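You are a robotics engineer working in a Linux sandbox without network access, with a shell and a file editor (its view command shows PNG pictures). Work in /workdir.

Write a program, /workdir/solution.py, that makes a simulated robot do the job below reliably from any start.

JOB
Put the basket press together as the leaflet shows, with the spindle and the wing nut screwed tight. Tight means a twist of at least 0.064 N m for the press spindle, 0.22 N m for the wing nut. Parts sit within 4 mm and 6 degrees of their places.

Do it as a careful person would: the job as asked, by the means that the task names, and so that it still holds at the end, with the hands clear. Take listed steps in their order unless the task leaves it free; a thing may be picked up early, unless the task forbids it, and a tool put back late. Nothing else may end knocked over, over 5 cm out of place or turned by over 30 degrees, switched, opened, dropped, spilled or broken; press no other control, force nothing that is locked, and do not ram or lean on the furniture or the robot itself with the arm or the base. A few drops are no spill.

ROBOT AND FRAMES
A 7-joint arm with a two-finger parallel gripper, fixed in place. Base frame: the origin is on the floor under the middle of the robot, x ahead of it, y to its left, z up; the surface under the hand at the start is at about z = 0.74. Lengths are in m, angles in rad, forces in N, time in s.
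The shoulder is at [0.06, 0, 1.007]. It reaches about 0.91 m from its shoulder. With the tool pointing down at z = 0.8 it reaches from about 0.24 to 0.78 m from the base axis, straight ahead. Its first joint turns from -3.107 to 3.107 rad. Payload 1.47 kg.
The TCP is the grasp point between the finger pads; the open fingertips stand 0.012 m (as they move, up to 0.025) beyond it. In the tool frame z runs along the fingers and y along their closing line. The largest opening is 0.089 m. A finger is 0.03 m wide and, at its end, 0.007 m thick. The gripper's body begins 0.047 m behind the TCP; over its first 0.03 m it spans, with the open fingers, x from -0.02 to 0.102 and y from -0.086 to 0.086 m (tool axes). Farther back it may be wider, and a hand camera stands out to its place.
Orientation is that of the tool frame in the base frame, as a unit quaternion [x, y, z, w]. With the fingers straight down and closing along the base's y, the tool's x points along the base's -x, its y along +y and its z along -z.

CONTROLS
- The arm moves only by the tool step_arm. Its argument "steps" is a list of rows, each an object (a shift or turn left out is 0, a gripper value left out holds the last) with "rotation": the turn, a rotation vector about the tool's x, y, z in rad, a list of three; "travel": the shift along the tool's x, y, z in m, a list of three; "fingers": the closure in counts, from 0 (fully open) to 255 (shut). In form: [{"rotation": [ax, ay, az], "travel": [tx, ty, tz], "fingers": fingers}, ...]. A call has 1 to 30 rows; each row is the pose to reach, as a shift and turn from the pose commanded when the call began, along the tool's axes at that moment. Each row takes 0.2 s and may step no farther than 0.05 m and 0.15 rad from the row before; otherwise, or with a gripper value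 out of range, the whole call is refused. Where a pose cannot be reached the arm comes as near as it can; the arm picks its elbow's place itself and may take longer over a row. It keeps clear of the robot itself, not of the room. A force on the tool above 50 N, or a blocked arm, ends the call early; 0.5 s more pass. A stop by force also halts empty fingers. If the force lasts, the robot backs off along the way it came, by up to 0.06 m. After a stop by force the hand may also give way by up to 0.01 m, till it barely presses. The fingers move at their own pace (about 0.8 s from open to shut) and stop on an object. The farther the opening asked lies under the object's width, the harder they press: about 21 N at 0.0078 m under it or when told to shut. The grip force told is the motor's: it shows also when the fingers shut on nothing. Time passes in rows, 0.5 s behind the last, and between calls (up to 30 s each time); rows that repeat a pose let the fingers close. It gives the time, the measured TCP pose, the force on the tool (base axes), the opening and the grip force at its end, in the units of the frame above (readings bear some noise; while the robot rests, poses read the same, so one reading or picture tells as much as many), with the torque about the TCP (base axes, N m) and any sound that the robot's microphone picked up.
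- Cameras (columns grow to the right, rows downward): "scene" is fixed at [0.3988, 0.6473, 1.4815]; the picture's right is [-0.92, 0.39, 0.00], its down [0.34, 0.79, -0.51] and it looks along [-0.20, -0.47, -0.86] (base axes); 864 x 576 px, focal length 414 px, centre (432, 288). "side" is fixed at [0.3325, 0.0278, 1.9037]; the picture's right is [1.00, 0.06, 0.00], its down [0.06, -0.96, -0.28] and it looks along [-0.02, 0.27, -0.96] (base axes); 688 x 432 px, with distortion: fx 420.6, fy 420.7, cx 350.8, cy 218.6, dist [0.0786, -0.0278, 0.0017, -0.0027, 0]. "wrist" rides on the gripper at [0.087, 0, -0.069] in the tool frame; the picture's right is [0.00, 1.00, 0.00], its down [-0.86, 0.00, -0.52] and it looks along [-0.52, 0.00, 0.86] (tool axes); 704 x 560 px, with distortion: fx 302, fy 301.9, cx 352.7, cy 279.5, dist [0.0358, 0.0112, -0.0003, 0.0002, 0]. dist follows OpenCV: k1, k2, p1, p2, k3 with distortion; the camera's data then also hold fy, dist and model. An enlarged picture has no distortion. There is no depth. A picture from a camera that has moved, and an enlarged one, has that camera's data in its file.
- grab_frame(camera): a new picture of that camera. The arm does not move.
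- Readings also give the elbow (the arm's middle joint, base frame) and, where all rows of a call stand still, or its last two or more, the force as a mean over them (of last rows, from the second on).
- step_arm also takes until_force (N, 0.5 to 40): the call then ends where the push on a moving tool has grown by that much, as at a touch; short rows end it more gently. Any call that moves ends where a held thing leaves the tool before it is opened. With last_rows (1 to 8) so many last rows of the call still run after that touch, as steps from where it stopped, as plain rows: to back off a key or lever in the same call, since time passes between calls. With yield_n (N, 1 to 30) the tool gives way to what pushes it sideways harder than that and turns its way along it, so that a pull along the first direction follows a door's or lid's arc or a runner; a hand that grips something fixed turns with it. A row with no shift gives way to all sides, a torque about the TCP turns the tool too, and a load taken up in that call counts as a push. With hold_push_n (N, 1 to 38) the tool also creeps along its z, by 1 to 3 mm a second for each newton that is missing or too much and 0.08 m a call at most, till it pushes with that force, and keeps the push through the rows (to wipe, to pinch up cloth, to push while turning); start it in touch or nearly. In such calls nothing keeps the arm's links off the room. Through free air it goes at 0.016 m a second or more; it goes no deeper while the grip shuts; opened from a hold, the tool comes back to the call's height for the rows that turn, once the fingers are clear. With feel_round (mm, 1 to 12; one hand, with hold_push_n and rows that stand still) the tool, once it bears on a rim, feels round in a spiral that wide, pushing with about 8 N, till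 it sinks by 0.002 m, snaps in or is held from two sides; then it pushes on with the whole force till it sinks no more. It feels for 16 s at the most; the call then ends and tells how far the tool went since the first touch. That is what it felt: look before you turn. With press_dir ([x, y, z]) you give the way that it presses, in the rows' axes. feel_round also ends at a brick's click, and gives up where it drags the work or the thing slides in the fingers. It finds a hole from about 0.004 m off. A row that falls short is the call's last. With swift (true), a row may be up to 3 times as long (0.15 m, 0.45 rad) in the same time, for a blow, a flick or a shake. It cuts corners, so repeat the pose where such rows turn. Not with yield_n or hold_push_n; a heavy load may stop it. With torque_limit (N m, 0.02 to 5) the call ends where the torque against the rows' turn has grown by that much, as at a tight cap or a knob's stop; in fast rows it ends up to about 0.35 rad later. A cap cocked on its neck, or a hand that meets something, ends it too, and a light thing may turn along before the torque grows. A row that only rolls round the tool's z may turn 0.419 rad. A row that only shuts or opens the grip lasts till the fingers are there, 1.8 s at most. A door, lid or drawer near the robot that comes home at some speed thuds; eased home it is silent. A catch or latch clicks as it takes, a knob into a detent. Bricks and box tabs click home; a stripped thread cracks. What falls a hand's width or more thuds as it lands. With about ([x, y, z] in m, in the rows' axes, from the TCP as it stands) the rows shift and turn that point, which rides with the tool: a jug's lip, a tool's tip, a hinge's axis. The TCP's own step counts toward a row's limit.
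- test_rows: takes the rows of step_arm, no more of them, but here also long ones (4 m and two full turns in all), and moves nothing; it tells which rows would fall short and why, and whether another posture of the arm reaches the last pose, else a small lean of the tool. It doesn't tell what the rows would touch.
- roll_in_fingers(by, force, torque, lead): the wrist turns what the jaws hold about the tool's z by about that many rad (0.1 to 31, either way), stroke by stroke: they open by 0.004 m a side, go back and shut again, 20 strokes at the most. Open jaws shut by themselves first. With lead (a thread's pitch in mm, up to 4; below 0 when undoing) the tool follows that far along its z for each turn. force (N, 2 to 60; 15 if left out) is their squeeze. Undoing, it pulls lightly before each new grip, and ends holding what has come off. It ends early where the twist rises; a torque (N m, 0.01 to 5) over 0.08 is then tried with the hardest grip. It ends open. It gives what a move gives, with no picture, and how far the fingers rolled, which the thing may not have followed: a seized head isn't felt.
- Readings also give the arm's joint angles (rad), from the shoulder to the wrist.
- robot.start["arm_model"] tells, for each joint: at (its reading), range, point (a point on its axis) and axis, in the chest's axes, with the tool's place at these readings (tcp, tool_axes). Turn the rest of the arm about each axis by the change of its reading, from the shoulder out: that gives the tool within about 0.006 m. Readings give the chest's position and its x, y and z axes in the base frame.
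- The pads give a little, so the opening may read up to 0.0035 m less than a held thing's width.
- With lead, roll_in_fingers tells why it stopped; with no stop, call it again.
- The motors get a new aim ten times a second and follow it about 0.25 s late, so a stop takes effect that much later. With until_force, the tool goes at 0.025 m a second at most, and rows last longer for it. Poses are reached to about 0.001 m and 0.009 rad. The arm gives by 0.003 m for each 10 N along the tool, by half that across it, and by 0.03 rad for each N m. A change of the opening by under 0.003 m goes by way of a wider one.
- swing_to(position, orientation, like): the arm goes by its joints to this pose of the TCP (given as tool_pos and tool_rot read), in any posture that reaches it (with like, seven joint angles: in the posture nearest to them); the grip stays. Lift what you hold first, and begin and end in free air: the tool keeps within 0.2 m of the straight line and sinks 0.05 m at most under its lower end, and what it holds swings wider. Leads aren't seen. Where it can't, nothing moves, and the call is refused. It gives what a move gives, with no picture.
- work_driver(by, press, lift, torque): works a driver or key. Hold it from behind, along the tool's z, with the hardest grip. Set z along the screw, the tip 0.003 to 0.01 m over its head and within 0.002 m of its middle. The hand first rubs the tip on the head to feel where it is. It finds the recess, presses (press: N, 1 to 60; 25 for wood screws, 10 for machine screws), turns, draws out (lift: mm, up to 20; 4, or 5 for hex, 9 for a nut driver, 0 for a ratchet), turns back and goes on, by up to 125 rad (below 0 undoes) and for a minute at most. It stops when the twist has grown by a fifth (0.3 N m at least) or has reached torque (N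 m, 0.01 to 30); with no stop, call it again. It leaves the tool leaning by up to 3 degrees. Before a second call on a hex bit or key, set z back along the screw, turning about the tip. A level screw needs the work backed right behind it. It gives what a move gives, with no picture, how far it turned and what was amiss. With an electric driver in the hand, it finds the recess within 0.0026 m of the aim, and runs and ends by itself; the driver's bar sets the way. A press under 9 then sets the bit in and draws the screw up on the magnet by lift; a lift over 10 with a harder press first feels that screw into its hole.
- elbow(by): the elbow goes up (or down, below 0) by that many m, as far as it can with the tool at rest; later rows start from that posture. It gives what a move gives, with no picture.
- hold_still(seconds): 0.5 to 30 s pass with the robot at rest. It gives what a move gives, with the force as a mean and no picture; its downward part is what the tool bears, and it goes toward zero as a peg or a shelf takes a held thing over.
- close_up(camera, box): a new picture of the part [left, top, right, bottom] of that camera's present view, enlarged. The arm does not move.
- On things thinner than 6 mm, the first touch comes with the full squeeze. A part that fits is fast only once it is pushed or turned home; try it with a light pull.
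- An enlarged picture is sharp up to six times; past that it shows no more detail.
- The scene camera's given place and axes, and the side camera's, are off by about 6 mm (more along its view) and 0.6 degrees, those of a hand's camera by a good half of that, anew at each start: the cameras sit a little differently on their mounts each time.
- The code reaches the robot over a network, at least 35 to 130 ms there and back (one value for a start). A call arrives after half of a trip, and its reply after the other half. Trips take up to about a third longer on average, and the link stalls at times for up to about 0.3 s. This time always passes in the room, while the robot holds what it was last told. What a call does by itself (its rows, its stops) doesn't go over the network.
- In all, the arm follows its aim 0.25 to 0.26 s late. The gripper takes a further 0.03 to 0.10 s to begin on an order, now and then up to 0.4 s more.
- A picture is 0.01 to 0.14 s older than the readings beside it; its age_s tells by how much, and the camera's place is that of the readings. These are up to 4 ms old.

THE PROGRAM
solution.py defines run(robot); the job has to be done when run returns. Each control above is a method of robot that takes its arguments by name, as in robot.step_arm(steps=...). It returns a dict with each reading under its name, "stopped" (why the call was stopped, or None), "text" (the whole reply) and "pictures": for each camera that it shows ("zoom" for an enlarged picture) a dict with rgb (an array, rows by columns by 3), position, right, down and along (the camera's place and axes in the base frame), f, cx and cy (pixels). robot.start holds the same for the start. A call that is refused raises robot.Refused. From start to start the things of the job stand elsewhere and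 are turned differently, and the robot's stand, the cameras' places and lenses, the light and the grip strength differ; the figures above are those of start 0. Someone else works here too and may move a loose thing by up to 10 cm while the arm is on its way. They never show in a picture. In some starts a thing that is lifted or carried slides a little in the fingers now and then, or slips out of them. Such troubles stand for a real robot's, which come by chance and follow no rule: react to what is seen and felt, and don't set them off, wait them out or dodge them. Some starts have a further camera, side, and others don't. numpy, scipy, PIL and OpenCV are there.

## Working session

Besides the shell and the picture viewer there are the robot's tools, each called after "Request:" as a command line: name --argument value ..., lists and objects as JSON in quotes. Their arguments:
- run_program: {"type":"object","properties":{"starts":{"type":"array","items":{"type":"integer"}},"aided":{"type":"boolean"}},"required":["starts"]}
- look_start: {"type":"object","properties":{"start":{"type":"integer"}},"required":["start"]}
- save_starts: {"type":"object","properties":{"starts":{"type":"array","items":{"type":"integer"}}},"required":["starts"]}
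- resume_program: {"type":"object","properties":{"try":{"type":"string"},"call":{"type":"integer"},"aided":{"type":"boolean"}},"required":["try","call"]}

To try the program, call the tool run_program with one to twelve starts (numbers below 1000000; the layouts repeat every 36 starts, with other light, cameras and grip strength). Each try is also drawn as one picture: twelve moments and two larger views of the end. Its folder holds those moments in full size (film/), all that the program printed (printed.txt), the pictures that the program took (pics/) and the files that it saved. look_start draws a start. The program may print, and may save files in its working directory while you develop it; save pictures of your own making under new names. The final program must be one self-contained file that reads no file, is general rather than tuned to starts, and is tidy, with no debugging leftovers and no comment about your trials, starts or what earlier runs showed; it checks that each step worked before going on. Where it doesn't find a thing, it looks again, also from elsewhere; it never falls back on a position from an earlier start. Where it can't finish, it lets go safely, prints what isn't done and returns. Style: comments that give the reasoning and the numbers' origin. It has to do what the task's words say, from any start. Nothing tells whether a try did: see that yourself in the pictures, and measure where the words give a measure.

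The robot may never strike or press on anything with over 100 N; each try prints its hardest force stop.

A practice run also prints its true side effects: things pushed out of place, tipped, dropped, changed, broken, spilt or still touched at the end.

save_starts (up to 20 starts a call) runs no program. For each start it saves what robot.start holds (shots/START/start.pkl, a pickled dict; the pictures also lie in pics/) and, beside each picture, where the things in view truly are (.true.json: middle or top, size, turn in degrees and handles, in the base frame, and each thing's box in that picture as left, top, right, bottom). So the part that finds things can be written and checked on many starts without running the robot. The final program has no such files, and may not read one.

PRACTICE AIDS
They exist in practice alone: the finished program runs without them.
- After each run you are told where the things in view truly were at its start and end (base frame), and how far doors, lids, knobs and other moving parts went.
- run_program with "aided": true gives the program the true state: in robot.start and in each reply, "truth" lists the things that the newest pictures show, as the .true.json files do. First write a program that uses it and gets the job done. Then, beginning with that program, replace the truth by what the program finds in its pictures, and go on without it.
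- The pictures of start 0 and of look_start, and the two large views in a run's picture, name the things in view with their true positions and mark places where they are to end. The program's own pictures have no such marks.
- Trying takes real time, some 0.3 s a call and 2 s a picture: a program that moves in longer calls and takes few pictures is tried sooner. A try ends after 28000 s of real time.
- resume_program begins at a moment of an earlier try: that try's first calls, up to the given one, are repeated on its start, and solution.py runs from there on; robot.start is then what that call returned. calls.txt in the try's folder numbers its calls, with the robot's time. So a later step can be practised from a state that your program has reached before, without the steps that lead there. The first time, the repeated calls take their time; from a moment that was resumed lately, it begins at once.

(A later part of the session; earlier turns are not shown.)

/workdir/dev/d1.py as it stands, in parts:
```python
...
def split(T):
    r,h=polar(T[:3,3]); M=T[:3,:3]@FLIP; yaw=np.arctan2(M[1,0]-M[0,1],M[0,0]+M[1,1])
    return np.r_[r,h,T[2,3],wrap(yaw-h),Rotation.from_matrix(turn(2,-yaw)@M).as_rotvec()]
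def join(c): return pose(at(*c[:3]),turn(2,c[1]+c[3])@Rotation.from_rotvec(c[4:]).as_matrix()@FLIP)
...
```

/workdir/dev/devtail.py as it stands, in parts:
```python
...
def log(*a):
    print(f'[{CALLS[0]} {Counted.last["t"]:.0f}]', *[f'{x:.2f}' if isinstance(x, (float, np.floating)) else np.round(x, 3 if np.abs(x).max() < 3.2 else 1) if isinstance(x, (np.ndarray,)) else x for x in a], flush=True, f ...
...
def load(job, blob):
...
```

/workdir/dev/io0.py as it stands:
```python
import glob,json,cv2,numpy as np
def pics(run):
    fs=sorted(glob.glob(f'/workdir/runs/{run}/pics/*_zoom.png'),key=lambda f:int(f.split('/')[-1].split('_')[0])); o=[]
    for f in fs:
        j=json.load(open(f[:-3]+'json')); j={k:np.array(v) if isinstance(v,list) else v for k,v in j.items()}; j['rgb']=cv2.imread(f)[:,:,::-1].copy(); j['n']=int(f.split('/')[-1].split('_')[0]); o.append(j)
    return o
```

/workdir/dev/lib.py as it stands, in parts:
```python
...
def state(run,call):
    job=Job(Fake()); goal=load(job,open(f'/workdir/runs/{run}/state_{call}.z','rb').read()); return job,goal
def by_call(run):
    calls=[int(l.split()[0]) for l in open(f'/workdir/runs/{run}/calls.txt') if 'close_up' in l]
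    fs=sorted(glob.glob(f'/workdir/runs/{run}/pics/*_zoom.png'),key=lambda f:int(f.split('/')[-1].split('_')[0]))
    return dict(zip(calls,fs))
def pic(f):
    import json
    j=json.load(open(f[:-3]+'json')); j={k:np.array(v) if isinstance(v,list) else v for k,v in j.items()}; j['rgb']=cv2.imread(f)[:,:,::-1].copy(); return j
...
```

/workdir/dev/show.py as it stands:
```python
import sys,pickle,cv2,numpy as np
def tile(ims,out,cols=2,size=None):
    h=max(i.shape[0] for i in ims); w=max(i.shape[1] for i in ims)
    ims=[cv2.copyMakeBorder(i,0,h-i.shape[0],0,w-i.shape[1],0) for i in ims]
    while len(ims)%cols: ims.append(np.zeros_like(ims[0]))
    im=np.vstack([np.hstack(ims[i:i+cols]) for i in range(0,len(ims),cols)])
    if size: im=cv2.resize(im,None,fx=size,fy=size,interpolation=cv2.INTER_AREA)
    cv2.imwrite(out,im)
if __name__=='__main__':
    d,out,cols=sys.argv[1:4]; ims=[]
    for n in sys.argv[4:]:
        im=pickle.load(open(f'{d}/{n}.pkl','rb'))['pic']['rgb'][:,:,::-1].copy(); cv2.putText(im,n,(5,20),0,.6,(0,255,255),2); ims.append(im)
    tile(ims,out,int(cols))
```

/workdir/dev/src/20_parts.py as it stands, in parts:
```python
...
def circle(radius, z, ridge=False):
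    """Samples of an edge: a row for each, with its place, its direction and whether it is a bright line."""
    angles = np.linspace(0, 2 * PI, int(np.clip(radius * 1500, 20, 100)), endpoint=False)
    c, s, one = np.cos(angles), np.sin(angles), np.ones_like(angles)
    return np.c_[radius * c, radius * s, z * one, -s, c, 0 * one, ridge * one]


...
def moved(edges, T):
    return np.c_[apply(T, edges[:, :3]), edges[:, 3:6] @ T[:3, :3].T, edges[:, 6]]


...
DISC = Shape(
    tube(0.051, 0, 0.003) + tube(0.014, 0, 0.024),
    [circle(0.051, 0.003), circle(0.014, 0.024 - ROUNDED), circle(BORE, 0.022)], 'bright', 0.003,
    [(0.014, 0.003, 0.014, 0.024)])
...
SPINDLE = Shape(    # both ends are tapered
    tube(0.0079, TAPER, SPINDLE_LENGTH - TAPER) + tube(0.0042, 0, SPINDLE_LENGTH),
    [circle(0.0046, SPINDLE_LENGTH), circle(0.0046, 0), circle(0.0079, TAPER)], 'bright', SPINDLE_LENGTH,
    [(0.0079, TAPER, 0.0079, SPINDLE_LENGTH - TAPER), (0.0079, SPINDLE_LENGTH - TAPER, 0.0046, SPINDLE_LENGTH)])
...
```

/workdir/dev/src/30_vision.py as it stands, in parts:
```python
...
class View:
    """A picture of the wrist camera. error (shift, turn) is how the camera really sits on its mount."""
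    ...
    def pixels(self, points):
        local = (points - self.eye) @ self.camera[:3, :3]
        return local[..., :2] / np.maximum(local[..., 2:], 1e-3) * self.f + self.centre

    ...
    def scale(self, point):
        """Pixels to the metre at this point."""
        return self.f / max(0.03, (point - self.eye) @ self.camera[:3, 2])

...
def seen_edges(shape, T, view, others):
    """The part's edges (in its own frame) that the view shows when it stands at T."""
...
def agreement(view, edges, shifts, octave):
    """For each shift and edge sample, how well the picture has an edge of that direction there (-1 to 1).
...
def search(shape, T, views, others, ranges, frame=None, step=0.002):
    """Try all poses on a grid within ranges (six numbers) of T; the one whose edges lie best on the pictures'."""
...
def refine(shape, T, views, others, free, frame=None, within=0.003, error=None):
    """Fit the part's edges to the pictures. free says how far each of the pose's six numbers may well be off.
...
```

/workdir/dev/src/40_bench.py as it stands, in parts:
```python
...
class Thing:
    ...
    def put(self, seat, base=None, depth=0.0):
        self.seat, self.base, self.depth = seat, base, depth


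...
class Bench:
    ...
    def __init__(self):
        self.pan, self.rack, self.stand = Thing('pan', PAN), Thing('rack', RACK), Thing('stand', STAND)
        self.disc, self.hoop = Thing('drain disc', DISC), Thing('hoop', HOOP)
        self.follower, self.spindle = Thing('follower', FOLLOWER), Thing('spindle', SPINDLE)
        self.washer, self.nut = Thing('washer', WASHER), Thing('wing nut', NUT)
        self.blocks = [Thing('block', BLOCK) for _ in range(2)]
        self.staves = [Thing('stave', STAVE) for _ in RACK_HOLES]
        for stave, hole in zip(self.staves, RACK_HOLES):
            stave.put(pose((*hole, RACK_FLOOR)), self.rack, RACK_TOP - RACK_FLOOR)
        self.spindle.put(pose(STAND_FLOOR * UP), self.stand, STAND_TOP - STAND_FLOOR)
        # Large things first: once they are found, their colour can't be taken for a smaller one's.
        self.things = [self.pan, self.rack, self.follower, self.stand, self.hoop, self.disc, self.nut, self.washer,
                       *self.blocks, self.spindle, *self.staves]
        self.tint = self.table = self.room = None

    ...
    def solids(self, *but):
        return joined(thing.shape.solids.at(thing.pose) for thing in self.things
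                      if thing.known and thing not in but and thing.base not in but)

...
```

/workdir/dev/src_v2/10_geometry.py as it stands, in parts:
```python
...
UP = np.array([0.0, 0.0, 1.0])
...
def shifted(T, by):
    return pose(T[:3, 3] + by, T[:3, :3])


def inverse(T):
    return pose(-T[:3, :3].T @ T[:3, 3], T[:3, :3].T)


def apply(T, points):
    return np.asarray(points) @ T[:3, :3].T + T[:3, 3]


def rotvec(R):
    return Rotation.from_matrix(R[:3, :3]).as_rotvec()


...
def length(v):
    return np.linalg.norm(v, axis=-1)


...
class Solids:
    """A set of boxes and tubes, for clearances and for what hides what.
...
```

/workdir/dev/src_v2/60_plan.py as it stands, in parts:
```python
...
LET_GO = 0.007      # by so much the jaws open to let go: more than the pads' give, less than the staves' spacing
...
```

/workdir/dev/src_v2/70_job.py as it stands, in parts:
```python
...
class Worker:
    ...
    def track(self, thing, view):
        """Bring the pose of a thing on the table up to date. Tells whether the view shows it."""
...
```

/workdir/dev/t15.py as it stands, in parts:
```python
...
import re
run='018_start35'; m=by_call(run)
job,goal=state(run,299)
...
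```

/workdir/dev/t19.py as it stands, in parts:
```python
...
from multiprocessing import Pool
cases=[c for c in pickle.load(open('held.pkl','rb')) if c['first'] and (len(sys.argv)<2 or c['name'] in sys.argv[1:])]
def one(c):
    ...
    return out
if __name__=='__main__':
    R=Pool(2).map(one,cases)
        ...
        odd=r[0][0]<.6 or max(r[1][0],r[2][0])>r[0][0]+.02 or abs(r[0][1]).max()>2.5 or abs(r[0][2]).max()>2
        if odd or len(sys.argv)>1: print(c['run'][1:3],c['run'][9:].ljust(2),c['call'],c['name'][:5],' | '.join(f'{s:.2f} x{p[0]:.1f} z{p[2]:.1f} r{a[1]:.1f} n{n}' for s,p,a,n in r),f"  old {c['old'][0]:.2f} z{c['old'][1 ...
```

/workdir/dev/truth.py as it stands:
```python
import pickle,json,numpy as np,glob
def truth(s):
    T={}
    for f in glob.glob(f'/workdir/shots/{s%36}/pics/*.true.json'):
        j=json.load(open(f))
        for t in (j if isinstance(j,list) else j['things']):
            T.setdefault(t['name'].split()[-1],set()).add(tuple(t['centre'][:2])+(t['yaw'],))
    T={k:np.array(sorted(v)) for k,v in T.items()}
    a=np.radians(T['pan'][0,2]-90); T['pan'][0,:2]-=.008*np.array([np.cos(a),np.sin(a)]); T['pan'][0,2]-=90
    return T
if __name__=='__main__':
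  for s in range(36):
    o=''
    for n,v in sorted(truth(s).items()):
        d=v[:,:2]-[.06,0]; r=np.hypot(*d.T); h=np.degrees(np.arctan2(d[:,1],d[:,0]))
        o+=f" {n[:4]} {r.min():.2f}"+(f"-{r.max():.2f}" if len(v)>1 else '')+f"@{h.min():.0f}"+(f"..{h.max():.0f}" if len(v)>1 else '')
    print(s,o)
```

```bash
cd /workdir/dev && python3 - <<'E'
import glob,re,numpy as np,collections
M=collections.defaultdict(list)
for d in sorted(glob.glob('../runs/01[78]_start*')):
    for l in open(d+'/log.txt'):
        m=re.match(r'\[(\d+) (\d+)\] (measure|end) (.*?) (-?\d\.\d\d) \[(.*?)\] \[(.*?)\]',l)
        if m: M[m[3],m[4]].append(np.r_[float(m[5]),np.array(m[6].split(),float),np.array(m[7].split(),float)])
np.set_printoptions(precision=2,suppress=True,linewidth=200)
for k,v in sorted(M.items()):
    v=np.array(v); print(k,len(v),'support',np.percentile(v[:,0],[0,10,50]),'z',np.percentile(v[:,3],[0,10,50,90,100]),'xy',np.percentile(np.hypot(v[:,1],v[:,2]),[50,90,100]),'ang',np.percentile(np.linalg.norm(v[:,4:],axis=1),[50,90,100]))
E
cat > t20.py <<'E'
from lib import *
cases=pickle.load(open('held.pkl','rb'))
ims=[]
for c in [c for c in cases if c['name']=='drain disc' and c['first']]:
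    if c['run'] not in ('017_start20','018_start3','018_start35','018_start31','018_start32','018_start2'): continue
    job,_=state(c['run'],c['state']); p=pic(c['file']); v=View(p,c['width'],job.arm.error); T=v.tool@inverse(job.grip.seat)
    u=v.pixels(apply(T,DISC.solids.skin)); im=cv2.imread(c['file']); s=480/np.ptp(u[:,0]); lo=u.min(0)
    M=np.array([[s,0,15-s*lo[0]],[0,s,25-s*lo[1]]]); im=cv2.warpAffine(im,M,(510,400),flags=cv2.INTER_CUBIC)
    e=seen_edges(DISC,T,v,Solids())
    for q in v.pixels(apply(T,e[:,:3]))@M[:,:2].T+M[:,2]: cv2.circle(im,tuple((q*16).round().astype(int)),20,(0,255,0),-1,16,4)
    cv2.putText(im,c['run'][1:3]+'_'+c['run'][9:],(5,20),0,.6,(0,255,255),2); ims.append(im)
tile(ims,'b.jpg',3)
E
python3 t20.py
```

```text
('end', 'block') 18 support [0.48 0.51 0.59] z [-0.98 -0.32  0.57  0.98 22.6 ] xy [0.72 0.98 1.16] ang [0.85 1.26 1.27]
('end', 'drain disc') 9 support [0. 0. 0.] z [0.   0.   0.   0.02 0.09] xy [0.   0.04 0.18] ang [0.   0.01 0.04]
('end', 'follower') 9 support [0.68 0.69 0.71] z [-0.16 -0.03  0.17  0.44  0.45] xy [0.75 0.86 0.89] ang [0.17 0.32 0.44]
('end', 'hoop') 9 support [0.79 0.79 0.81] z [-0.56 -0.39  0.04  0.17  0.24] xy [0.6  0.89 0.97] ang [0.29 0.5  0.5 ]
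('end', 'spindle') 9 support [0.94 0.97 0.98] z [-1.89 -1.57 -1.03 -0.86 -0.79] xy [0.03 0.06 0.06] ang [0.11 0.14 0.17]
('end', 'stave') 108 support [0.37 0.48 0.55] z [-1.95 -0.65  0.02  0.45  0.98] xy [0.31 0.62 1.24] ang [0.3  0.54 1.09]
('end', 'washer') 9 support [0.76 0.77 0.82] z [-0.87 -0.57  0.02  0.26  0.28] xy [0.53 0.86 0.92] ang [0.2  0.34 0.44]
('end', 'wing nut') 9 support [0.77 0.8  0.81] z [-0.21 -0.2   0.94  1.15  1.21] xy [0.33 0.79 0.89] ang [0.63 1.19 1.56]
('measure', 'block') 34 support [0.46 0.59 0.75] z [-10.    -1.55  -0.06   0.29   0.43] xy [0.65 0.95 1.28] ang [0.29 0.45 1.33]
('measure', 'drain disc') 28 support [0.   0.   0.89] z [-8.8  -2.85 -2.33  0.    0.  ] xy [0.94 1.93 2.77] ang [0.23 0.58 1.08]
('measure', 'follower') 19 support [0.76 0.83 0.86] z [-0.41 -0.28  0.16  0.35  0.51] xy [0.75 2.11 2.55] ang [0.11 0.21 0.27]
('measure', 'hoop') 22 support [0.61 0.72 0.85] z [-5.   -0.47  0.17  0.62  9.  ] xy [0.75 1.17 1.46] ang [0.4  1.03 2.23]
('measure', 'spindle') 48 support [-0.04  0.69  0.77] z [-2.42 -1.77 -0.78 -0.23  0.39] xy [0.13 0.23 0.48] ang [0.09 0.2  0.29]
('measure', 'stave') 208 support [0.62 0.67 0.71] z [-1.38 -0.42  0.06  0.51  1.66] xy [0.2  0.43 1.68] ang [0.26 0.47 1.06]
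('measure', 'washer') 17 support [0.5  0.65 0.9 ] z [-2.92 -1.45 -0.8   5.16  6.1 ] xy [0.43 0.82 0.82] ang [0.27 0.56 0.71]
('measure', 'wing nut') 211 support [0.29 0.82 0.86] z [-1.55 -0.03  0.45  0.8   2.3 ] xy [0.23 0.49 0.69] ang [ 1.    1.47 33.9 ]
```

View /workdir/dev/b.jpg

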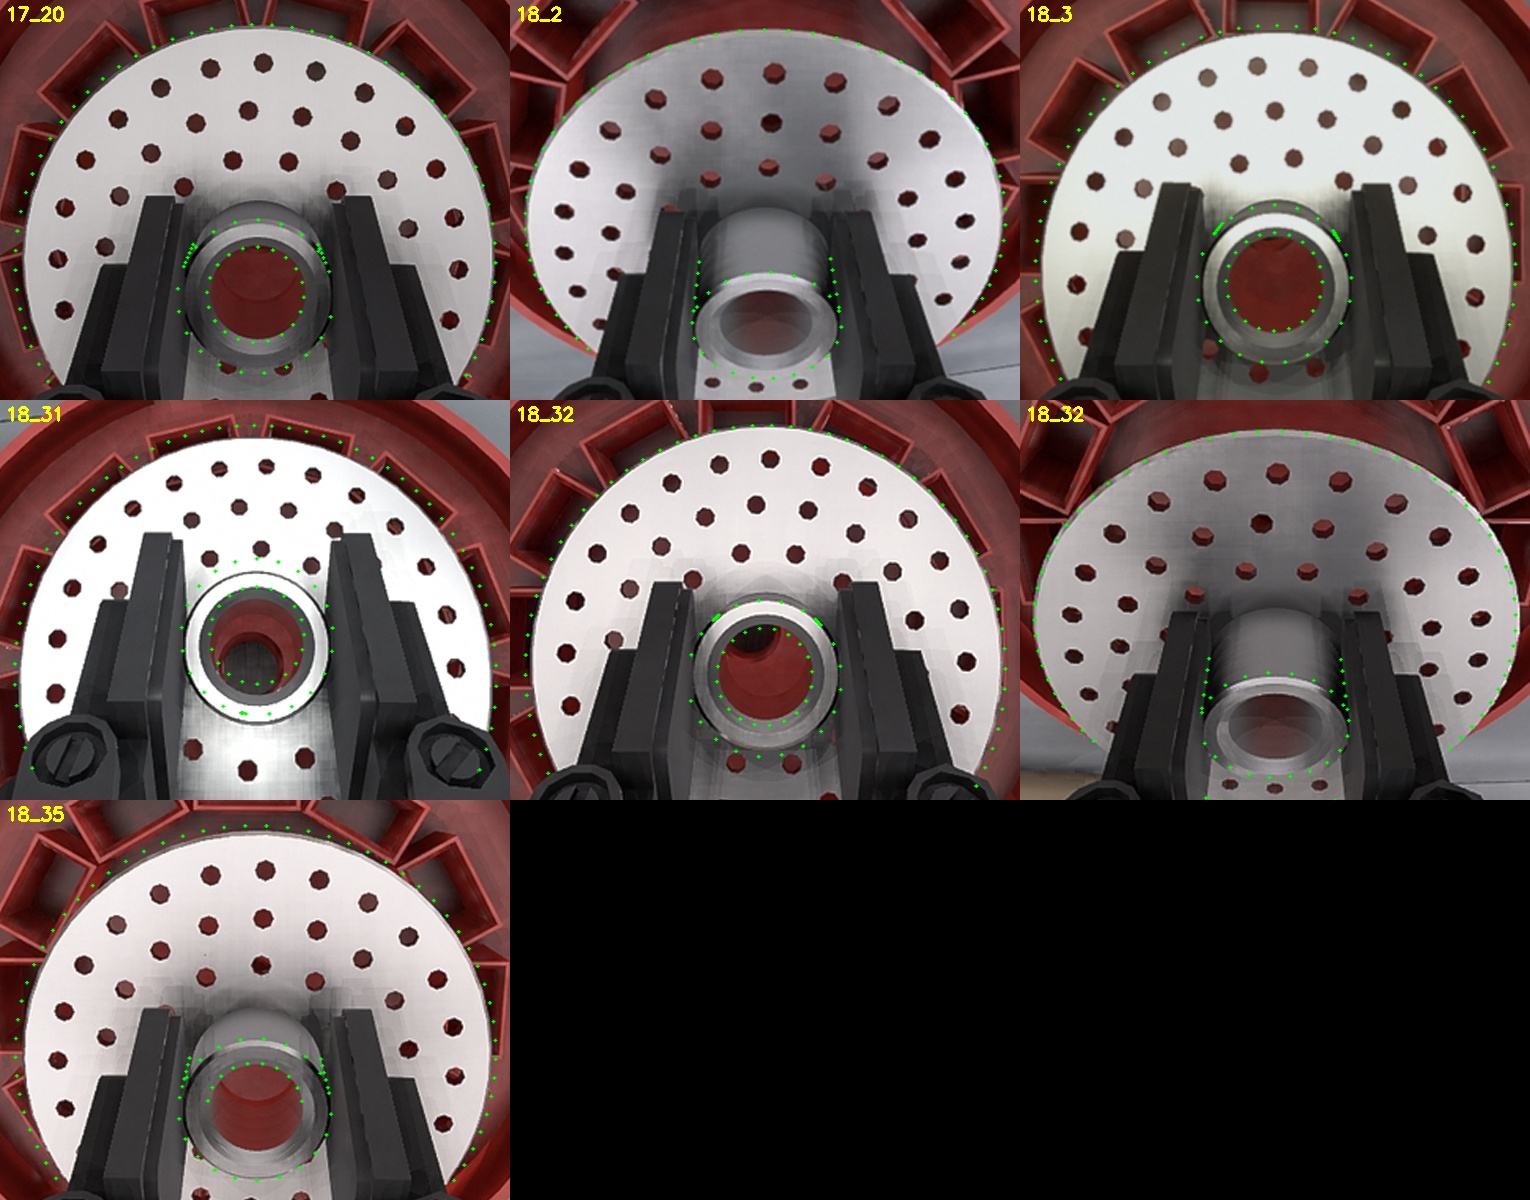

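```bash
cd /workdir/dev && sed -i 's/\[circle(0.051, 0.003), circle(0.014, 0.024 - ROUNDED)/[circle(0.0501, 0.003), circle(0.014, 0.024 - ROUNDED)/' src/20_parts.py && cat > t21.py <<'E'
from lib import *
import re
cases=[]
for d in sorted(glob.glob('/workdir/runs/01[78]_start*')):
    run=d.split('/')[-1]; m=by_call(run)
    st=sorted(int(f.split('_')[-1][:-2]) for f in glob.glob(d+'/state_*.z'))
    seen=set()
    for l in open(d+'/log.txt'):
        k=re.match(r'\[(\d+) (\d+)\] measure (.*?) (-?\d\.\d\d) \[(.*?)\] \[(.*?)\]',l)
        if k:
            c=int(k[1]); prev=[s for s in st if s<c][-1]
            job,goal=state(run,prev)
            if not goal or not job.held or job.held.name!=k[3] or c not in m: continue
            cases.append(dict(run=run,call=c,state=prev,file=m[c],name=k[3],first=prev not in seen,old=(float(k[4]),np.array(k[5].split(),float),np.array(k[6].split(),float))))
            seen.add(prev)
pickle.dump(cases,open('seated.pkl','wb')); print(len(cases),collections.Counter(c['name'] for c in cases))
E
python3 t21.py; cat > t22.py <<'E'
from lib import *
import sys
from multiprocessing import Pool
log=lambda *a:None
cases=[c for c in pickle.load(open('seated.pkl','rb')) if (len(sys.argv)<2 or c['name'] in sys.argv[1:])]
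def prep(c):
    job,goal=state(c['run'],c['state']); thing=job.held; view=View(pic(c['file']),job.grip.width+LET_GO,job.arm.error)
    thing.put(goal.seat,goal.base,goal.depth); job.held=None
    job.track(thing.base or thing,view)
    return job,thing,view
def one(c):
    job,thing,view=prep(c); T=thing.pose; shape=thing.shape; others=job.bench.solids(thing); views=[view]
    s1=search(shape, shifted(T, 0.012 * UP), views, others, [0, 0, 0.008, 0, 0, 0],step=0.001)
    s2=search(shape, shifted(T, 0.012 * UP), views, others, [0, 0, 0.008, 0.1, 0.1, 0])
    out=[]
    for st in (T,s1,s2):
        F,sup=refine(shape, st, views, others, [0.0015, 0.0015, 0.003, 0.03, 0.03, 0.03])
        out.append((sup,1000*(F-T)[:3,3],np.degrees(length(rotvec(F@inverse(T)))),len(seen_edges(shape,F,view,others))))
    return out
if __name__=='__main__':
    R=Pool(2).map(one,cases)
    S=collections.defaultdict(list)
    for c,r in zip(cases,R):
        S[c['name']].append((r[0][0],r[0][1][2],r[1][0]-r[0][0],r[2][0]-r[0][0]))
        odd=r[0][0]<.55 or any(x[0]>r[0][0]-.03 and x[1][2]>3.5 for x in r[1:]) or abs(r[0][1]).max()>2.5 or r[0][2]>2
        if odd or len(sys.argv)>1: print(c['run'][1:3],c['run'][9:].ljust(2),c['call'],c['name'][:5],int(c['first']),' | '.join(f'{s:.2f} xy{length(p[:2]):.1f} z{p[2]:.1f} r{a:.1f} n{n}' for s,p,a,n in r),f"  old {c['old'][0]:.2f} z{c['old'][1][2]:.0f}")
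    for k,v in S.items(): print(k,len(v),np.percentile(v,[0,50,100],axis=0).T.round(2).tolist())
E
time python3 t22.py
```

```text
336 Counter({'stave': 208, 'block': 26, 'drain disc': 24, 'hoop': 18, 'spindle': 17, 'follower': 15, 'wing nut': 15, 'washer': 13})
[0 0] track pan 0.91 [-0.078 -0.297] 0.00
[0 0] track pan 0.72 [ 0.222 -0.436] -0.00
[0 0] track pan 0.89 [-0.035  0.156] -0.00
[0 0] track pan 0.74 [ 0.336 -0.829] -0.00
[0 0] track pan 0.83 [-0.37   0.222] -0.00
[0 0] track pan 0.72 [-0.148  0.248] -0.00
[0 0] track pan 0.82 [0.089 0.169] -0.00
[0 0] track pan 0.79 [-0.073  0.723] -0.00
[0 0] track pan 0.71 [ 0.22  -0.367] 0.00
[0 0] track pan 0.74 [-0.31   0.086] 0.00
[0 0] track pan 0.78 [0.106 0.   ] 0.00
[0 0] track pan 0.79 [ 0.022 -0.101] -0.00
[0 0] track pan 0.71 [1.475 0.296] -0.00
[0 0] track pan 0.75 [-0.017  0.125] -0.00
[0 0] track pan 0.64 [-0.489  0.273] 0.00
[0 0] track pan 0.75 [-0.216  0.589] -0.00
[0 0] track pan 0.77 [ 0.072 -0.129] -0.00
[0 0] track pan 0.64 [0.12  0.229] 0.00
[0 0] track pan 0.75 [-0.133  0.091] 0.00
[0 0] track pan 0.63 [-0.374  0.657] 0.00
[0 0] track pan 0.74 [-0.018  0.194] 0.00
[0 0] track pan 0.63 [-0.007 -0.323] 0.00
[0 0] track pan 0.75 [0.495 0.051] -0.00
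[0 0] track pan 0.60 [0.313 0.061] 0.00
[0 0] track pan 0.74 [0.201 0.177] 0.00
[0 0] track pan 0.88 [ 0.036 -0.355] -0.00
[0 0] track pan 0.88 [0.065 0.011] 0.00
[0 0] track pan 0.65 [ 0.069 -0.087] 0.00
[0 0] track pan 0.85 [0.101 0.154] -0.00
[0 0] track pan 0.83 [-0.179  0.124] -0.00
[0 0] track pan 0.67 [-0.2   -0.171] -0.00
[0 0] track pan 0.79 [-0.103  0.148] 0.00
[0 0] track pan 0.65 [0.063 0.094] 0.00
[0 0] track pan 0.81 [ 0.015 -0.018] -0.00
[0 0] track pan 0.78 [0.112 0.298] -0.00
[0 0] track pan 0.67 [-0.326 -0.279] 0.00
[0 0] track pan 0.78 [0.029 0.097] -0.00
[0 0] track pan 0.76 [-0.06  -0.084] -0.00
[0 0] track pan 0.65 [ 0.223 -0.153] -0.00
[0 0] track pan 0.77 [ 0.255 -0.19 ] -0.00
[0 0] track pan 0.74 [0.269 0.132] -0.00
[0 0] track pan 0.64 [ 0.196 -0.007] 0.00
[0 0] track pan 0.75 [-0.179 -0.071] 0.00
[0 0] track pan 0.91 [-0.113  0.041] 0.00
[0 0] track pan 0.74 [-0.251 -0.134] 0.00
[0 0] track pan 0.87 [-0.27  -0.134] -0.00
[0 0] track pan 0.85 [-0.15  -0.316] -0.00
[0 0] track pan 0.76 [-0.13   0.084] 0.00
[0 0] track pan 0.78 [-0.655  0.066] 0.00
[0 0] track pan 0.71 [ 0.268 -0.062] 0.00
[0 0] track pan 0.78 [0.201 0.215] -0.00
[0 0] track pan 0.77 [-0.23  -0.304] -0.00
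[0 0] track pan 0.69 [-0.276 -0.042] 0.00
[0 0] track pan 0.77 [0.127 0.152] 0.00
[0 0] track pan 0.71 [-0.237 -0.035] 0.00
[0 0] track pan 0.76 [0.227 0.061] -0.00
[0 0] track pan 0.69 [ 0.101 -0.385] 0.00
[0 0] track pan 0.76 [-0.097  0.075] 0.00
[0 0] track pan 0.75 [-0.196  0.003] -0.00
[0 0] track pan 0.67 [-0.117 -0.256] 0.00
[0 0] track pan 0.74 [-0.049 -0.33 ] 0.00
[0 0] track pan 0.62 [-0.071  0.056] 0.00
[0 0] track pan 0.69 [0.208 0.468] 0.00
[0 0] track pan 0.90 [ 0.004 -0.321] 0.00
[0 0] track pan 0.88 [-0.176 -0.477] 0.00
[0 0] track pan 0.75 [ 0.158 -0.067] 0.00
[0 0] track pan 0.91 [-0.646 -0.512] -0.01
[0 0] track pan 0.84 [-0.181  0.479] 0.00
[0 0] track pan 0.88 [-0.214 -0.113] 0.00
[0 0] track pan 0.85 [-0.036 -0.004] -0.00
[0 0] track pan 0.84 [ 0.064 -0.274] -0.00
[0 0] track pan 0.81 [0.059 0.018] -0.00
[0 0] track pan 0.82 [-0.161 -0.37 ] 0.00
[0 0] track pan 0.82 [0.174 0.084] -0.00
[0 0] track pan 0.76 [0.044 0.074] -0.00
[0 0] track pan 0.78 [ 0.487 -0.121] 0.00
[0 0] track pan 0.79 [-0.195  0.012] -0.00
[0 0] track pan 0.77 [0.252 0.26 ] -0.00
[0 0] track pan 0.75 [-0.021  0.112] 0.00
[0 0] track pan 0.76 [-0.86   0.512] 0.00
[0 0] track pan 0.74 [ 0.466 -0.011] 0.00
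[0 0] track pan 0.76 [-0.187 -0.078] -0.00
[0 0] track pan 0.75 [-0.177 -0.129] 0.00
[0 0] track pan 0.75 [ 0.632 -0.243] -0.00
[0 0] track pan 0.75 [0.127 0.189] -0.00
[0 0] track pan 0.61 [-0.069  0.337] 0.00
[0 0] track pan 0.75 [-0.166  0.651] -0.00
[0 0] track pan 0.65 [-0.238 -0.176] 0.00
[0 0] track pan 0.79 [0.068 0.141] 0.00
[0 0] track pan 0.65 [ 0.062 -0.097] 0.01
[0 0] track pan 0.62 [-0.762 -0.675] -0.00
[0 0] track pan 0.67 [-0.021  0.189] -0.00
[0 0] track pan 0.61 [-0.203 -0.006] 0.00
[0 0] track pan 0.65 [ 0.24  -0.234] 0.00
[0 0] track pan 0.62 [-0.374 -0.029] 0.00
[0 0] track pan 0.92 [-0.11   0.144] -0.00
[0 0] track pan 0.64 [-0.202 -0.071] 0.00
[0 0] track pan 0.87 [-0.168  0.136] 0.00
[0 0] track pan 0.65 [0.006 0.274] 0.00
[0 0] track pan 0.85 [-0.188 -0.098] -0.00
[0 0] track pan 0.81 [-0.091 -0.459] -0.00
[0 0] track pan 0.80 [ 0.004 -0.169] 0.00
[0 0] track pan 0.66 [0.082 0.167] 0.00
[0 0] track pan 0.91 [ 0.113 -0.131] 0.00
[0 0] track pan 0.79 [-0.24   0.202] -0.00
[0 0] track pan 0.91 [0.051 0.017] -0.00
[0 0] track pan 0.77 [-0.129 -0.127] 0.00
[0 0] track pan 0.88 [-0.268  0.55 ] -0.00
[0 0] track pan 0.76 [-0.303 -0.041] -0.00
[0 0] track pan 0.84 [ 0.352 -0.063] -0.00
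[0 0] track pan 0.75 [ 0.264 -0.114] 0.00
[0 0] track pan 0.81 [-0.057 -0.127] 0.00
[0 0] track pan 0.75 [ 0.006 -0.115] -0.00
[0 0] track pan 0.77 [ 0.155 -0.014] 0.00
[0 0] track pan 0.75 [-0.095  0.047] -0.00
[0 0] track pan 0.78 [-0.225 -0.163] -0.00
[0 0] track pan 0.72 [0.041 0.308] 0.00
[0 0] track pan 0.78 [-0.106  0.026] 0.00
[0 0] track pan 0.76 [-0.035  0.131] -0.00
[0 0] track pan 0.75 [-0.145 -0.26 ] 0.00
[0 0] track pan 0.73 [-0.198 -0.101] 0.00
[0 0] track hoop 0.82 [0.514 0.549] -0.00
[0 0] track pan 0.74 [-0.335  0.327] 0.00
[0 0] track pan 0.77 [-0.342 -0.113] -0.00
[0 0] track pan 0.68 [ 0.01  -0.017] 0.00
[0 0] track pan 0.73 [ 0.107 -0.024] 0.00
[0 0] track pan 0.64 [-1.195 -0.196] 0.00
[0 0] track pan 0.77 [ 0.126 -0.345] 0.00
[0 0] track pan 0.66 [-0.215  0.351] 0.00
[0 0] track pan 0.81 [-0.427  0.128] -0.00
[0 0] track pan 0.67 [0.097 0.053] 0.00
[0 0] track pan 0.72 [-0.051  0.103] 0.00
[0 0] track pan 0.66 [0.17  0.229] 0.00
[0 0] track pan 0.68 [ 0.127 -0.214] 0.00
[0 0] track pan 0.69 [0.137 0.02 ] 0.00
[0 0] track pan 0.83 [0.434 0.134] 0.00
[0 0] track pan 0.64 [ 0.319 -0.407] 0.00
[0 0] track pan 0.93 [0.149 0.489] 0.00
[0 0] track pan 0.89 [0.434 0.299] 0.00
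[0 0] track pan 0.91 [ 0.129 -0.069] 0.00
[0 0] track pan 0.88 [ 0.345 -0.083] -0.00
[0 0] track pan 0.83 [-0.092 -0.12 ] -0.00
[0 0] track pan 0.84 [-0.062 -0.229] 0.00
[0 0] track pan 0.83 [-0.38   0.565] -0.00
[0 0] track pan 0.81 [-0.07  -0.113] -0.00
[0 0] track pan 0.79 [0.169 0.054] 0.00
[0 0] track pan 0.79 [0.336 0.026] -0.00
[0 0] track pan 0.78 [-0.683  1.022] 0.00
[0 0] track pan 0.77 [-0.024 -0.29 ] -0.00
[0 0] track pan 0.78 [-0.604 -0.054] -0.00
[0 0] track pan 0.78 [ 0.036 -0.13 ] -0.00
[0 0] track pan 0.75 [-0.216 -0.122] 0.00
[0 0] track pan 0.75 [-0.343 -0.004] -0.00
[0 0] track pan 0.75 [0.291 0.123] 0.00
[0 0] track pan 0.76 [0.157 0.159] -0.00
[0 0] track pan 0.75 [ 0.09  -0.321] -0.00
[0 0] track pan 0.76 [-0.222  0.042] -0.00
[0 0] track pan 0.73 [ 0.259 -0.137] 0.00
[0 0] track pan 0.74 [0.316 0.228] 0.00
[0 0] track pan 0.75 [-0.112  0.21 ] 0.00
[0 0] track pan 0.73 [ 0.187 -0.015] -0.00
[0 0] track pan 0.73 [-0.153 -0.292] -0.00
[0 0] track pan 0.73 [ 0.199 -0.185] -0.00
[0 0] track pan 0.69 [0.468 0.8  ] -0.00
[0 0] track pan 0.72 [ 0.048 -0.197] -0.00
[0 0] track pan 0.63 [-0.916  0.349] 0.00
[0 0] track pan 0.69 [0.    0.152] 0.00
[0 0] track pan 0.68 [-0.018  0.015] 0.00
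[0 0] track pan 0.64 [ 0.262 -0.113] 0.00
[0 0] track pan 0.67 [-0.023  0.052] -0.00
[0 0] track pan 0.67 [0.132 0.018] 0.00
[0 0] track pan 0.60 [-0.033 -0.134] 0.00
[0 0] track pan 0.66 [-0.249  0.002] 0.00
[0 0] track pan 0.63 [-0.005  0.171] 0.00
[0 0] track pan 0.64 [0.068 0.125] 0.00
[0 0] track pan 0.88 [-0.172  0.262] -0.00
[0 0] track pan 0.89 [ 0.635 -0.146] -0.00
[0 0] track pan 0.92 [-0.009  0.029] 0.00
[0 0] track pan 0.63 [-0.151 -0.069] -0.00
[0 0] track pan 0.87 [0.013 0.133] 0.00
[0 0] track pan 0.91 [ 0.42  -0.051] 0.00
[0 0] track pan 0.90 [-0.191 -0.185] 0.00
[0 0] track pan 0.83 [-0.35   0.249] 0.00
[0 0] track pan 0.83 [-0.015 -0.405] 0.00
[0 0] track pan 0.80 [-0.017  0.06 ] -0.00
[0 0] track pan 0.81 [-0.153  0.008] -0.00
[0 0] track pan 0.79 [-0.057  0.21 ] -0.00
[0 0] track pan 0.79 [-0.087  0.206] -0.00
[0 0] track pan 0.78 [-0.279  0.06 ] -0.00
[0 0] track pan 0.79 [-0.363  0.173] 0.00
[0 0] track pan 0.75 [-0.009 -0.169] -0.00
[0 0] track pan 0.77 [-0.135  0.297] -0.00
[0 0] track pan 0.73 [-0.171 -0.181] -0.00
[0 0] track pan 0.76 [-0.125 -0.22 ] 0.00
[0 0] track pan 0.75 [-0.047  0.216] -0.00
[0 0] track pan 0.75 [-0.071  0.307] -0.00
[0 0] track pan 0.76 [-0.118 -0.045] -0.00
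[0 0] track pan 0.73 [0.058 0.162] 0.00
[0 0] track pan 0.70 [-0.132  0.084] -0.00
[0 0] track pan 0.77 [ 0.013 -0.143] 0.00
[0 0] track pan 0.73 [ 0.128 -0.086] -0.00
[0 0] track pan 0.74 [-0.14   0.067] -0.00
[0 0] track pan 0.72 [-0.484  0.05 ] -0.00
[0 0] track pan 0.75 [-0.213  0.414] 0.00
[0 0] track pan 0.70 [0.336 0.133] -0.00
[0 0] track pan 0.68 [0.029 0.012] -0.00
[0 0] track pan 0.66 [-0.111  0.081] 0.00
[0 0] track pan 0.51 [0.041 1.483] -0.02
[0 0] track stand 0.62 [-0.434  0.381] -0.00
[0 0] track stand 0.41 [-0.498  0.374] -0.00
[0 0] track pan 0.65 [-0.506  0.565] -0.00
[0 0] track stand 0.56 [-0.4    0.674] 0.00
[0 0] track pan 0.89 [-0.675 -0.052] 0.00
[0 0] track pan 0.89 [ 0.354 -0.19 ] 0.00
[0 0] track pan 0.68 [-0.181  0.06 ] -0.00
[0 0] track pan 0.84 [0.126 0.49 ] -0.00
[0 0] track pan 0.82 [ 0.079 -0.348] -0.00
[0 0] track pan 0.65 [-0.057  0.143] 0.00
[0 0] track pan 0.78 [ 0.203 -0.129] -0.00
[0 0] track pan 0.78 [0.155 0.361] -0.00
[0 0] track pan 0.64 [-0.307 -0.225] 0.00
[0 0] track pan 0.78 [-0.261  0.544] -0.00
[0 0] track pan 0.76 [ 0.027 -0.011] 0.00
[0 0] track pan 0.62 [-0.28 -0.41] -0.00
[0 0] track pan 0.74 [ 0.044 -0.109] -0.00
[0 0] track pan 0.91 [ 0.025 -0.102] 0.00
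[0 0] track pan 0.75 [-0.189  0.765] 0.00
[0 0] track pan 0.88 [-0.079 -0.198] -0.00
[0 0] track pan 0.85 [0.097 0.289] -0.00
[0 0] track pan 0.74 [-0.127 -0.118] -0.00
[0 0] track pan 0.80 [0.217 0.118] -0.00
[0 0] track pan 0.76 [-0.003 -0.162] -0.00
[0 0] track pan 0.79 [0.181 0.125] -0.00
[0 0] track pan 0.74 [-0.504  0.501] 0.00
[0 0] track pan 0.79 [ 0.03  -0.097] 0.00
[0 0] track pan 0.78 [ 0.207 -0.026] 0.00
[0 0] track pan 0.72 [-0.074  0.219] 0.00
[0 0] track pan 0.77 [-0.159  0.032] -0.00
[0 0] track pan 0.77 [-0.001  0.024] -0.00
[0 0] track pan 0.57 [0.11  0.225] -0.00
[0 0] track pan 0.75 [ 0.161 -0.132] -0.00
[0 0] track pan 0.78 [-0.239  0.136] -0.00
[0 0] track pan 0.65 [ 0.999 -1.042] -0.00
[0 0] track pan 0.75 [ 0.568 -0.01 ] 0.00
[0 0] track pan 0.78 [0.068 0.295] -0.00
[0 0] track pan 0.66 [-0.042  0.156] -0.00
[0 0] track pan 0.78 [-0.098  0.084] 0.00
[0 0] track pan 0.66 [ 0.084 -0.423] -0.00
[0 0] track pan 0.72 [0.313 0.323] 0.00
[0 0] track pan 0.67 [0.443 0.059] 0.00
[0 0] track pan 0.65 [-0.27  -0.383] 0.00
[0 0] track pan 0.90 [-0.058  0.221] -0.00
[0 0] track pan 0.88 [0.381 0.067] -0.00
[0 0] track pan 0.87 [0.037 0.007] -0.00
[0 0] track pan 0.64 [-0.054 -0.117] 0.00
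[0 0] track pan 0.85 [0.419 0.146] 0.00
[0 0] track pan 0.83 [0.186 0.058] -0.00
[0 0] track pan 0.81 [ 0.321 -0.038] -0.00
[0 0] track pan 0.65 [-0.176  0.222] -0.00
[0 0] track pan 0.78 [-0.272  0.027] -0.00
[0 0] track pan 0.77 [0.077 0.232] -0.00
[0 0] track pan 0.64 [-0.176 -0.054] -0.00
[0 0] track pan 0.77 [-0.032  0.225] 0.00
[0 0] track pan 0.88 [ 0.139 -0.28 ] -0.00
[0 0] track pan 0.88 [-0.2   -0.103] 0.00
[0 0] track pan 0.75 [-0.006  0.3  ] -0.00
[0 0] track pan 0.83 [ 0.005 -0.11 ] -0.00
[0 0] track pan 0.73 [ 0.103 -0.012] 0.00
[0 0] track pan 0.82 [0.182 0.195] -0.00
[0 0] track pan 0.73 [0.294 0.226] -0.00
[0 0] track pan 0.78 [0.16 0.46] 0.00
[0 0] track pan 0.72 [0.362 0.293] -0.00
[0 0] track pan 0.78 [0.29  0.014] 0.00
[0 0] track pan 0.71 [-0.156  0.379] 0.00
[0 0] track pan 0.76 [0.201 0.128] -0.00
[0 0] track pan 0.74 [ 0.428 -0.2  ] 0.00
[0 0] track pan 0.74 [ 0.023 -0.182] -0.00
[0 0] track pan 0.75 [ 0.288 -0.484] 0.00
[0 0] track pan 0.76 [0.197 0.081] 0.00
[0 0] track pan 0.74 [-0.048 -0.12 ] -0.00
[0 0] track pan 0.64 [0.093 0.138] -0.00
[0 0] track pan 0.73 [-0.016 -0.014] -0.00
[0 0] track pan 0.66 [ 0.263 -0.041] -0.00
[0 0] track pan 0.71 [-0.02  -0.069] 0.00
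[0 0] track pan 0.67 [-0.241 -0.117] 0.00
[0 0] track pan 0.72 [ 0.238 -0.098] -0.00
[0 0] track pan 0.64 [-0.415 -0.323] 0.00
[0 0] track pan 0.64 [0.002 0.011] 0.00
[0 0] track pan 0.66 [ 0.202 -0.192] -0.00
[0 0] track pan 0.56 [0.188 0.084] 0.01
[0 0] track wing nut 0.52 [0.785 0.699] -0.13
[0 0] track pan 0.88 [-0.061 -0.037] -0.00
[0 0] track wing nut 0.90 [ 0.637 -0.629] -0.08
[0 0] track pan 0.85 [0.078 0.057] -0.00
[0 0] track pan 0.84 [0.05 0.03] -0.00
[0 0] track pan 0.63 [-0.141  0.27 ] 0.00
[0 0] track pan 0.89 [ 0.309 -0.199] 0.00
[0 0] track pan 0.75 [0.219 0.161] 0.00
[0 0] track pan 0.85 [ 0.081 -0.156] 0.00
[0 0] track pan 0.78 [-0.136 -0.139] -0.00
[0 0] track pan 0.83 [ 0.158 -0.059] -0.00
[0 0] track pan 0.75 [0.331 0.13 ] -0.00
[0 0] track pan 0.80 [-0.065  0.222] 0.00
[0 0] track pan 0.73 [-0.081  0.285] 0.00
[0 0] track pan 0.78 [ 0.026 -0.214] 0.00
[0 0] track pan 0.75 [0.041 0.181] 0.00
[0 0] track pan 0.79 [ 0.306 -0.088] 0.00
[0 0] track pan 0.74 [0.08  0.286] 0.00
[0 0] track pan 0.74 [-0.092  0.495] 0.00
[0 0] track pan 0.76 [-0.15   0.049] -0.00
[0 0] track pan 0.73 [-0.081  0.324] 0.00
[0 0] track pan 0.74 [-0.247  0.198] 0.00
[0 0] track pan 0.73 [0.116 0.239] 0.00
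[0 0] track pan 0.77 [-0.069  0.388] 0.00
[0 0] track pan 0.72 [-0.282 -0.028] 0.00
[0 0] track pan 0.72 [-0.055  0.592] 0.00
[0 0] track pan 0.73 [-0.283 -0.025] 0.00
[0 0] track pan 0.73 [-0.178 -0.242] -0.00
[0 0] track pan 0.73 [-0.462 -0.099] -0.00
[0 0] track pan 0.74 [-0.009 -0.013] -0.00
[0 0] track pan 0.62 [ 0.048 -0.04 ] 0.01
[0 0] track pan 0.73 [0.169 0.031] -0.00
[0 0] track pan 0.68 [0.131 0.101] -0.00
[0 0] track pan 0.65 [0.031 0.059] 0.00
[0 0] track pan 0.60 [0.298 0.108] -0.00
[0 0] track pan 0.64 [-0.074 -0.155] 0.00
[0 0] track pan 0.69 [-0.097  0.026] 0.00
[0 0] track pan 0.66 [-0.415  0.356] -0.00
[0 0] track pan 0.68 [-0.163  0.057] 0.00
[0 0] track pan 0.64 [ 0.002 -0.098] 0.00
[0 0] track pan 0.62 [ 0.173 -0.151] 0.00
[0 0] track pan 0.93 [-0.094  0.002] 0.00
[0 0] track rack 0.65 [-0.18  -0.211] 0.00
[0 0] track rack 0.67 [-0.284 -0.146] -0.00
[0 0] track rack 0.61 [0.629 0.434] 0.00
[0 0] track rack 0.63 [ 0.351 -0.366] 0.00
17 0  316 spind 1 0.82 xy0.1 z0.9 r0.1 n78 | 0.53 xy0.2 z4.2 r0.0 n80 | 0.82 xy0.9 z8.7 r1.8 n82   old 0.86 z-1
17 19 164 stave 1 0.67 xy0.4 z0.2 r0.4 n74 | 0.44 xy0.3 z7.1 r0.5 n77 | 0.64 xy0.3 z3.8 r1.6 n76   old 0.66 z-0
17 19 312 spind 1 0.77 xy0.2 z0.9 r0.5 n78 | 0.47 xy0.4 z11.0 r0.4 n84 | 0.78 xy0.6 z8.0 r2.2 n82   old 0.80 z-2
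17 24 133 stave 1 0.72 xy0.6 z0.6 r0.3 n79 | 0.71 xy0.7 z1.8 r0.4 n77 | 0.70 xy0.7 z4.6 r1.4 n77   old 0.72 z1
17 29 302 spind 1 0.74 xy0.2 z1.0 r0.1 n78 | 0.49 xy0.1 z5.8 r0.2 n80 | 0.74 xy0.5 z5.1 r1.2 n80   old 0.75 z-1
18 1  72 stave 1 0.73 xy0.5 z-0.1 r1.1 n85 | 0.52 xy1.1 z5.7 r0.7 n76 | 0.70 xy1.0 z3.8 r1.3 n76   old 0.73 z-0
18 1  109 stave 1 0.72 xy0.2 z-0.1 r0.2 n73 | 0.69 xy0.6 z3.5 r1.0 n73 | 0.69 xy0.1 z3.6 r1.2 n74   old 0.72 z-0
18 1  337 spind 1 0.40 xy0.4 z1.3 r0.2 n78 | 0.32 xy0.1 z3.3 r0.3 n80 | 0.36 xy1.2 z8.0 r1.0 n82   old 0.66 z-0
18 10 344 spind 1 0.74 xy0.1 z1.1 r0.2 n78 | 0.48 xy0.1 z15.5 r0.1 n86 | 0.74 xy0.5 z4.7 r1.0 n80   old 0.74 z-1
18 2  178 stave 1 0.75 xy0.5 z0.1 r0.2 n75 | 0.68 xy0.3 z3.0 r0.4 n74 | 0.73 xy0.3 z4.1 r1.1 n74   old 0.75 z0
18 2  301 spind 1 0.43 xy0.1 z0.2 r0.2 n78 | 0.46 xy0.2 z3.4 r0.5 n80 | 0.45 xy0.5 z6.4 r0.9 n80   old 0.75 z-0
18 28 352 spind 1 0.74 xy0.1 z0.8 r0.1 n78 | 0.53 xy0.1 z16.6 r0.1 n86 | 0.74 xy0.3 z9.1 r1.4 n82   old 0.73 z-1
18 29 226 stave 1 0.70 xy0.1 z0.6 r0.1 n77 | 0.63 xy0.2 z3.1 r0.4 n77 | 0.68 xy0.2 z4.2 r1.6 n77   old 0.70 z1
18 29 338 spind 1 0.76 xy0.1 z0.5 r0.2 n78 | 0.50 xy0.1 z15.0 r0.1 n86 | 0.76 xy0.5 z4.7 r1.2 n80   old 0.77 z-1
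18 3  295 hoop 1 0.58 xy0.3 z-0.5 r1.2 n185 | 0.58 xy2.0 z5.3 r1.5 n182 | 0.82 xy0.6 z8.0 r7.0 n166   old 0.72 z-1
18 3  390 spind 1 0.37 xy0.4 z-1.2 r0.4 n110 | 0.45 xy0.3 z5.6 r0.6 n114 | 0.47 xy0.3 z10.8 r2.9 n116   old 0.42 z-0
18 3  392 spind 0 -0.03 xy0.1 z-0.0 r0.1 n112 | -0.03 xy0.1 z12.0 r0.3 n118 | 0.07 xy0.0 z3.8 r7.7 n77   old -0.04 z0
18 3  394 spind 0 0.25 xy0.2 z0.2 r0.2 n112 | 0.29 xy0.1 z15.0 r0.1 n118 | 0.38 xy0.3 z14.2 r3.3 n111   old 0.27 z0
18 31 331 spind 1 0.75 xy0.0 z0.6 r0.2 n78 | 0.48 xy0.1 z14.9 r0.1 n86 | 0.76 xy0.5 z5.1 r1.3 n80   old 0.77 z-1
18 32 465 wing  1 0.54 xy0.2 z0.0 r2.3 n121 | 0.54 xy0.1 z0.8 r2.3 n120 | 0.51 xy1.0 z0.8 r3.6 n120   old 0.54 z0
18 34 170 stave 1 0.74 xy0.2 z0.5 r0.1 n75 | 0.49 xy0.1 z7.0 r0.5 n77 | 0.72 xy0.3 z3.9 r1.5 n77   old 0.74 z0
18 34 325 spind 1 0.37 xy0.7 z-0.6 r0.8 n78 | 0.42 xy0.5 z5.2 r0.4 n80 | 0.34 xy0.6 z7.9 r6.1 n82   old 0.69 z-1
18 34 409 washe 1 0.88 xy0.5 z-2.8 r0.3 n39 | 0.87 xy0.7 z0.2 r0.7 n41 | 0.98 xy0.2 z-1.7 r4.2 n50   old 0.87 z-3
18 35 109 stave 1 0.69 xy0.2 z0.4 r0.2 n75 | 0.68 xy0.5 z1.8 r0.4 n74 | 0.67 xy0.4 z3.8 r1.5 n76   old 0.69 z0
18 35 303 hoop 1 0.55 xy2.0 z0.6 r2.2 n202 | 0.40 xy1.1 z4.1 r1.3 n190 | 0.80 xy2.3 z8.0 r7.3 n183   old 0.70 z-5
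18 35 305 hoop 0 0.51 xy0.3 z2.1 r1.6 n303 | 0.61 xy1.1 z9.0 r2.3 n315 | 0.68 xy0.8 z10.6 r4.9 n307   old 0.61 z9
18 4  319 spind 1 0.74 xy0.1 z0.8 r0.1 n78 | 0.74 xy0.1 z2.8 r0.5 n80 | 0.74 xy0.4 z4.7 r1.0 n80   old 0.77 z-0
drain disc 24 [[0.85, 0.88, 0.91], [-0.03, 0.64, 1.04], [-0.27, -0.0, 0.0], [-0.28, -0.07, 0.0]]
stave 208 [[0.62, 0.71, 0.84], [-0.96, 0.06, 0.9], [-0.35, -0.11, 0.0], [-0.34, -0.02, 0.01]]
hoop 18 [[0.51, 0.91, 0.94], [-0.48, 0.23, 2.1], [-0.16, -0.01, 0.11], [-0.16, -0.01, 0.26]]
follower 15 [[0.83, 0.87, 0.91], [-0.33, 0.17, 0.56], [-0.42, -0.0, 0.03], [-0.0, -0.0, 0.02]]
spindle 17 [[-0.03, 0.74, 0.82], [-1.17, 0.74, 1.29], [-0.32, -0.23, 0.08], [-0.05, 0.0, 0.14]]
block 26 [[0.67, 0.77, 0.83], [-0.7, 0.07, 0.44], [-0.34, -0.0, -0.0], [-0.14, -0.01, 0.0]]
washer 13 [[0.86, 0.92, 0.95], [-2.76, -0.89, -0.14], [-0.58, -0.05, 0.0], [-0.19, -0.04, 0.1]]
wing nut 15 [[0.54, 0.84, 0.91], [-0.93, -0.0, 0.27], [-0.03, -0.01, -0.0], [-0.15, -0.04, -0.02]]
real	1m5.212s
user	2m1.782s
sys	0m4.671s
```

```bash
cd /workdir/dev && echo "def log(*a): pass" >> lib.py && cat > t23.py <<'E'
from lib import *
from t22 import prep
cases=pickle.load(open('seated.pkl','rb'))
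ims=[]
for c in cases:
    if (c['run'],c['call']) not in (('018_start1',337),('018_start2',301),('018_start34',325),('018_start10',344),('017_start0',316)): continue
    job,thing,v=prep(c); others=job.bench.solids(thing)
    T,s=refine(thing.shape, thing.pose, [v], others, [0.0015, 0.0015, 0.003, 0.03, 0.03, 0.03])
    u=v.pixels(apply(T,[[0,0,0.09],[0,0,.196]])); im=cv2.imread(c['file']); s=700/(u[1,1]-u[0,1]+90)
    M=np.array([[s,0,150-s*u[0,0]],[0,s,-s*(u[0,1]-40)]]); im=cv2.warpAffine(im,M,(300,700),flags=cv2.INTER_CUBIC)
    e=seen_edges(SPINDLE,T,v,others); a=agreement(v,moved(e,T),np.zeros((1,3)),int(v.scale(T[:3,3])>2500))[0]
    print(v.scale(T[:3,3]),v.f)
    for q,k in zip(v.pixels(apply(T,e[:,:3]))@M[:,:2].T+M[:,2],a): cv2.circle(im,tuple((q*16).round().astype(int)),24,(0,255,0) if k>.4 else (0,0,255),-1,16,4)
    cv2.putText(im,c['run'][1:3]+'_'+c['run'][9:],(5,20),0,.6,(0,255,255),2); ims.append(im)
tile(ims,'b.jpg',len(ims))
E
python3 t23.py
```

```text
1909.2005890881076 593.0
2047.3763129100116 704.2
1829.5193089658542 582.2
1834.2654463185831 637.4
1942.4799240050568 684.2
```

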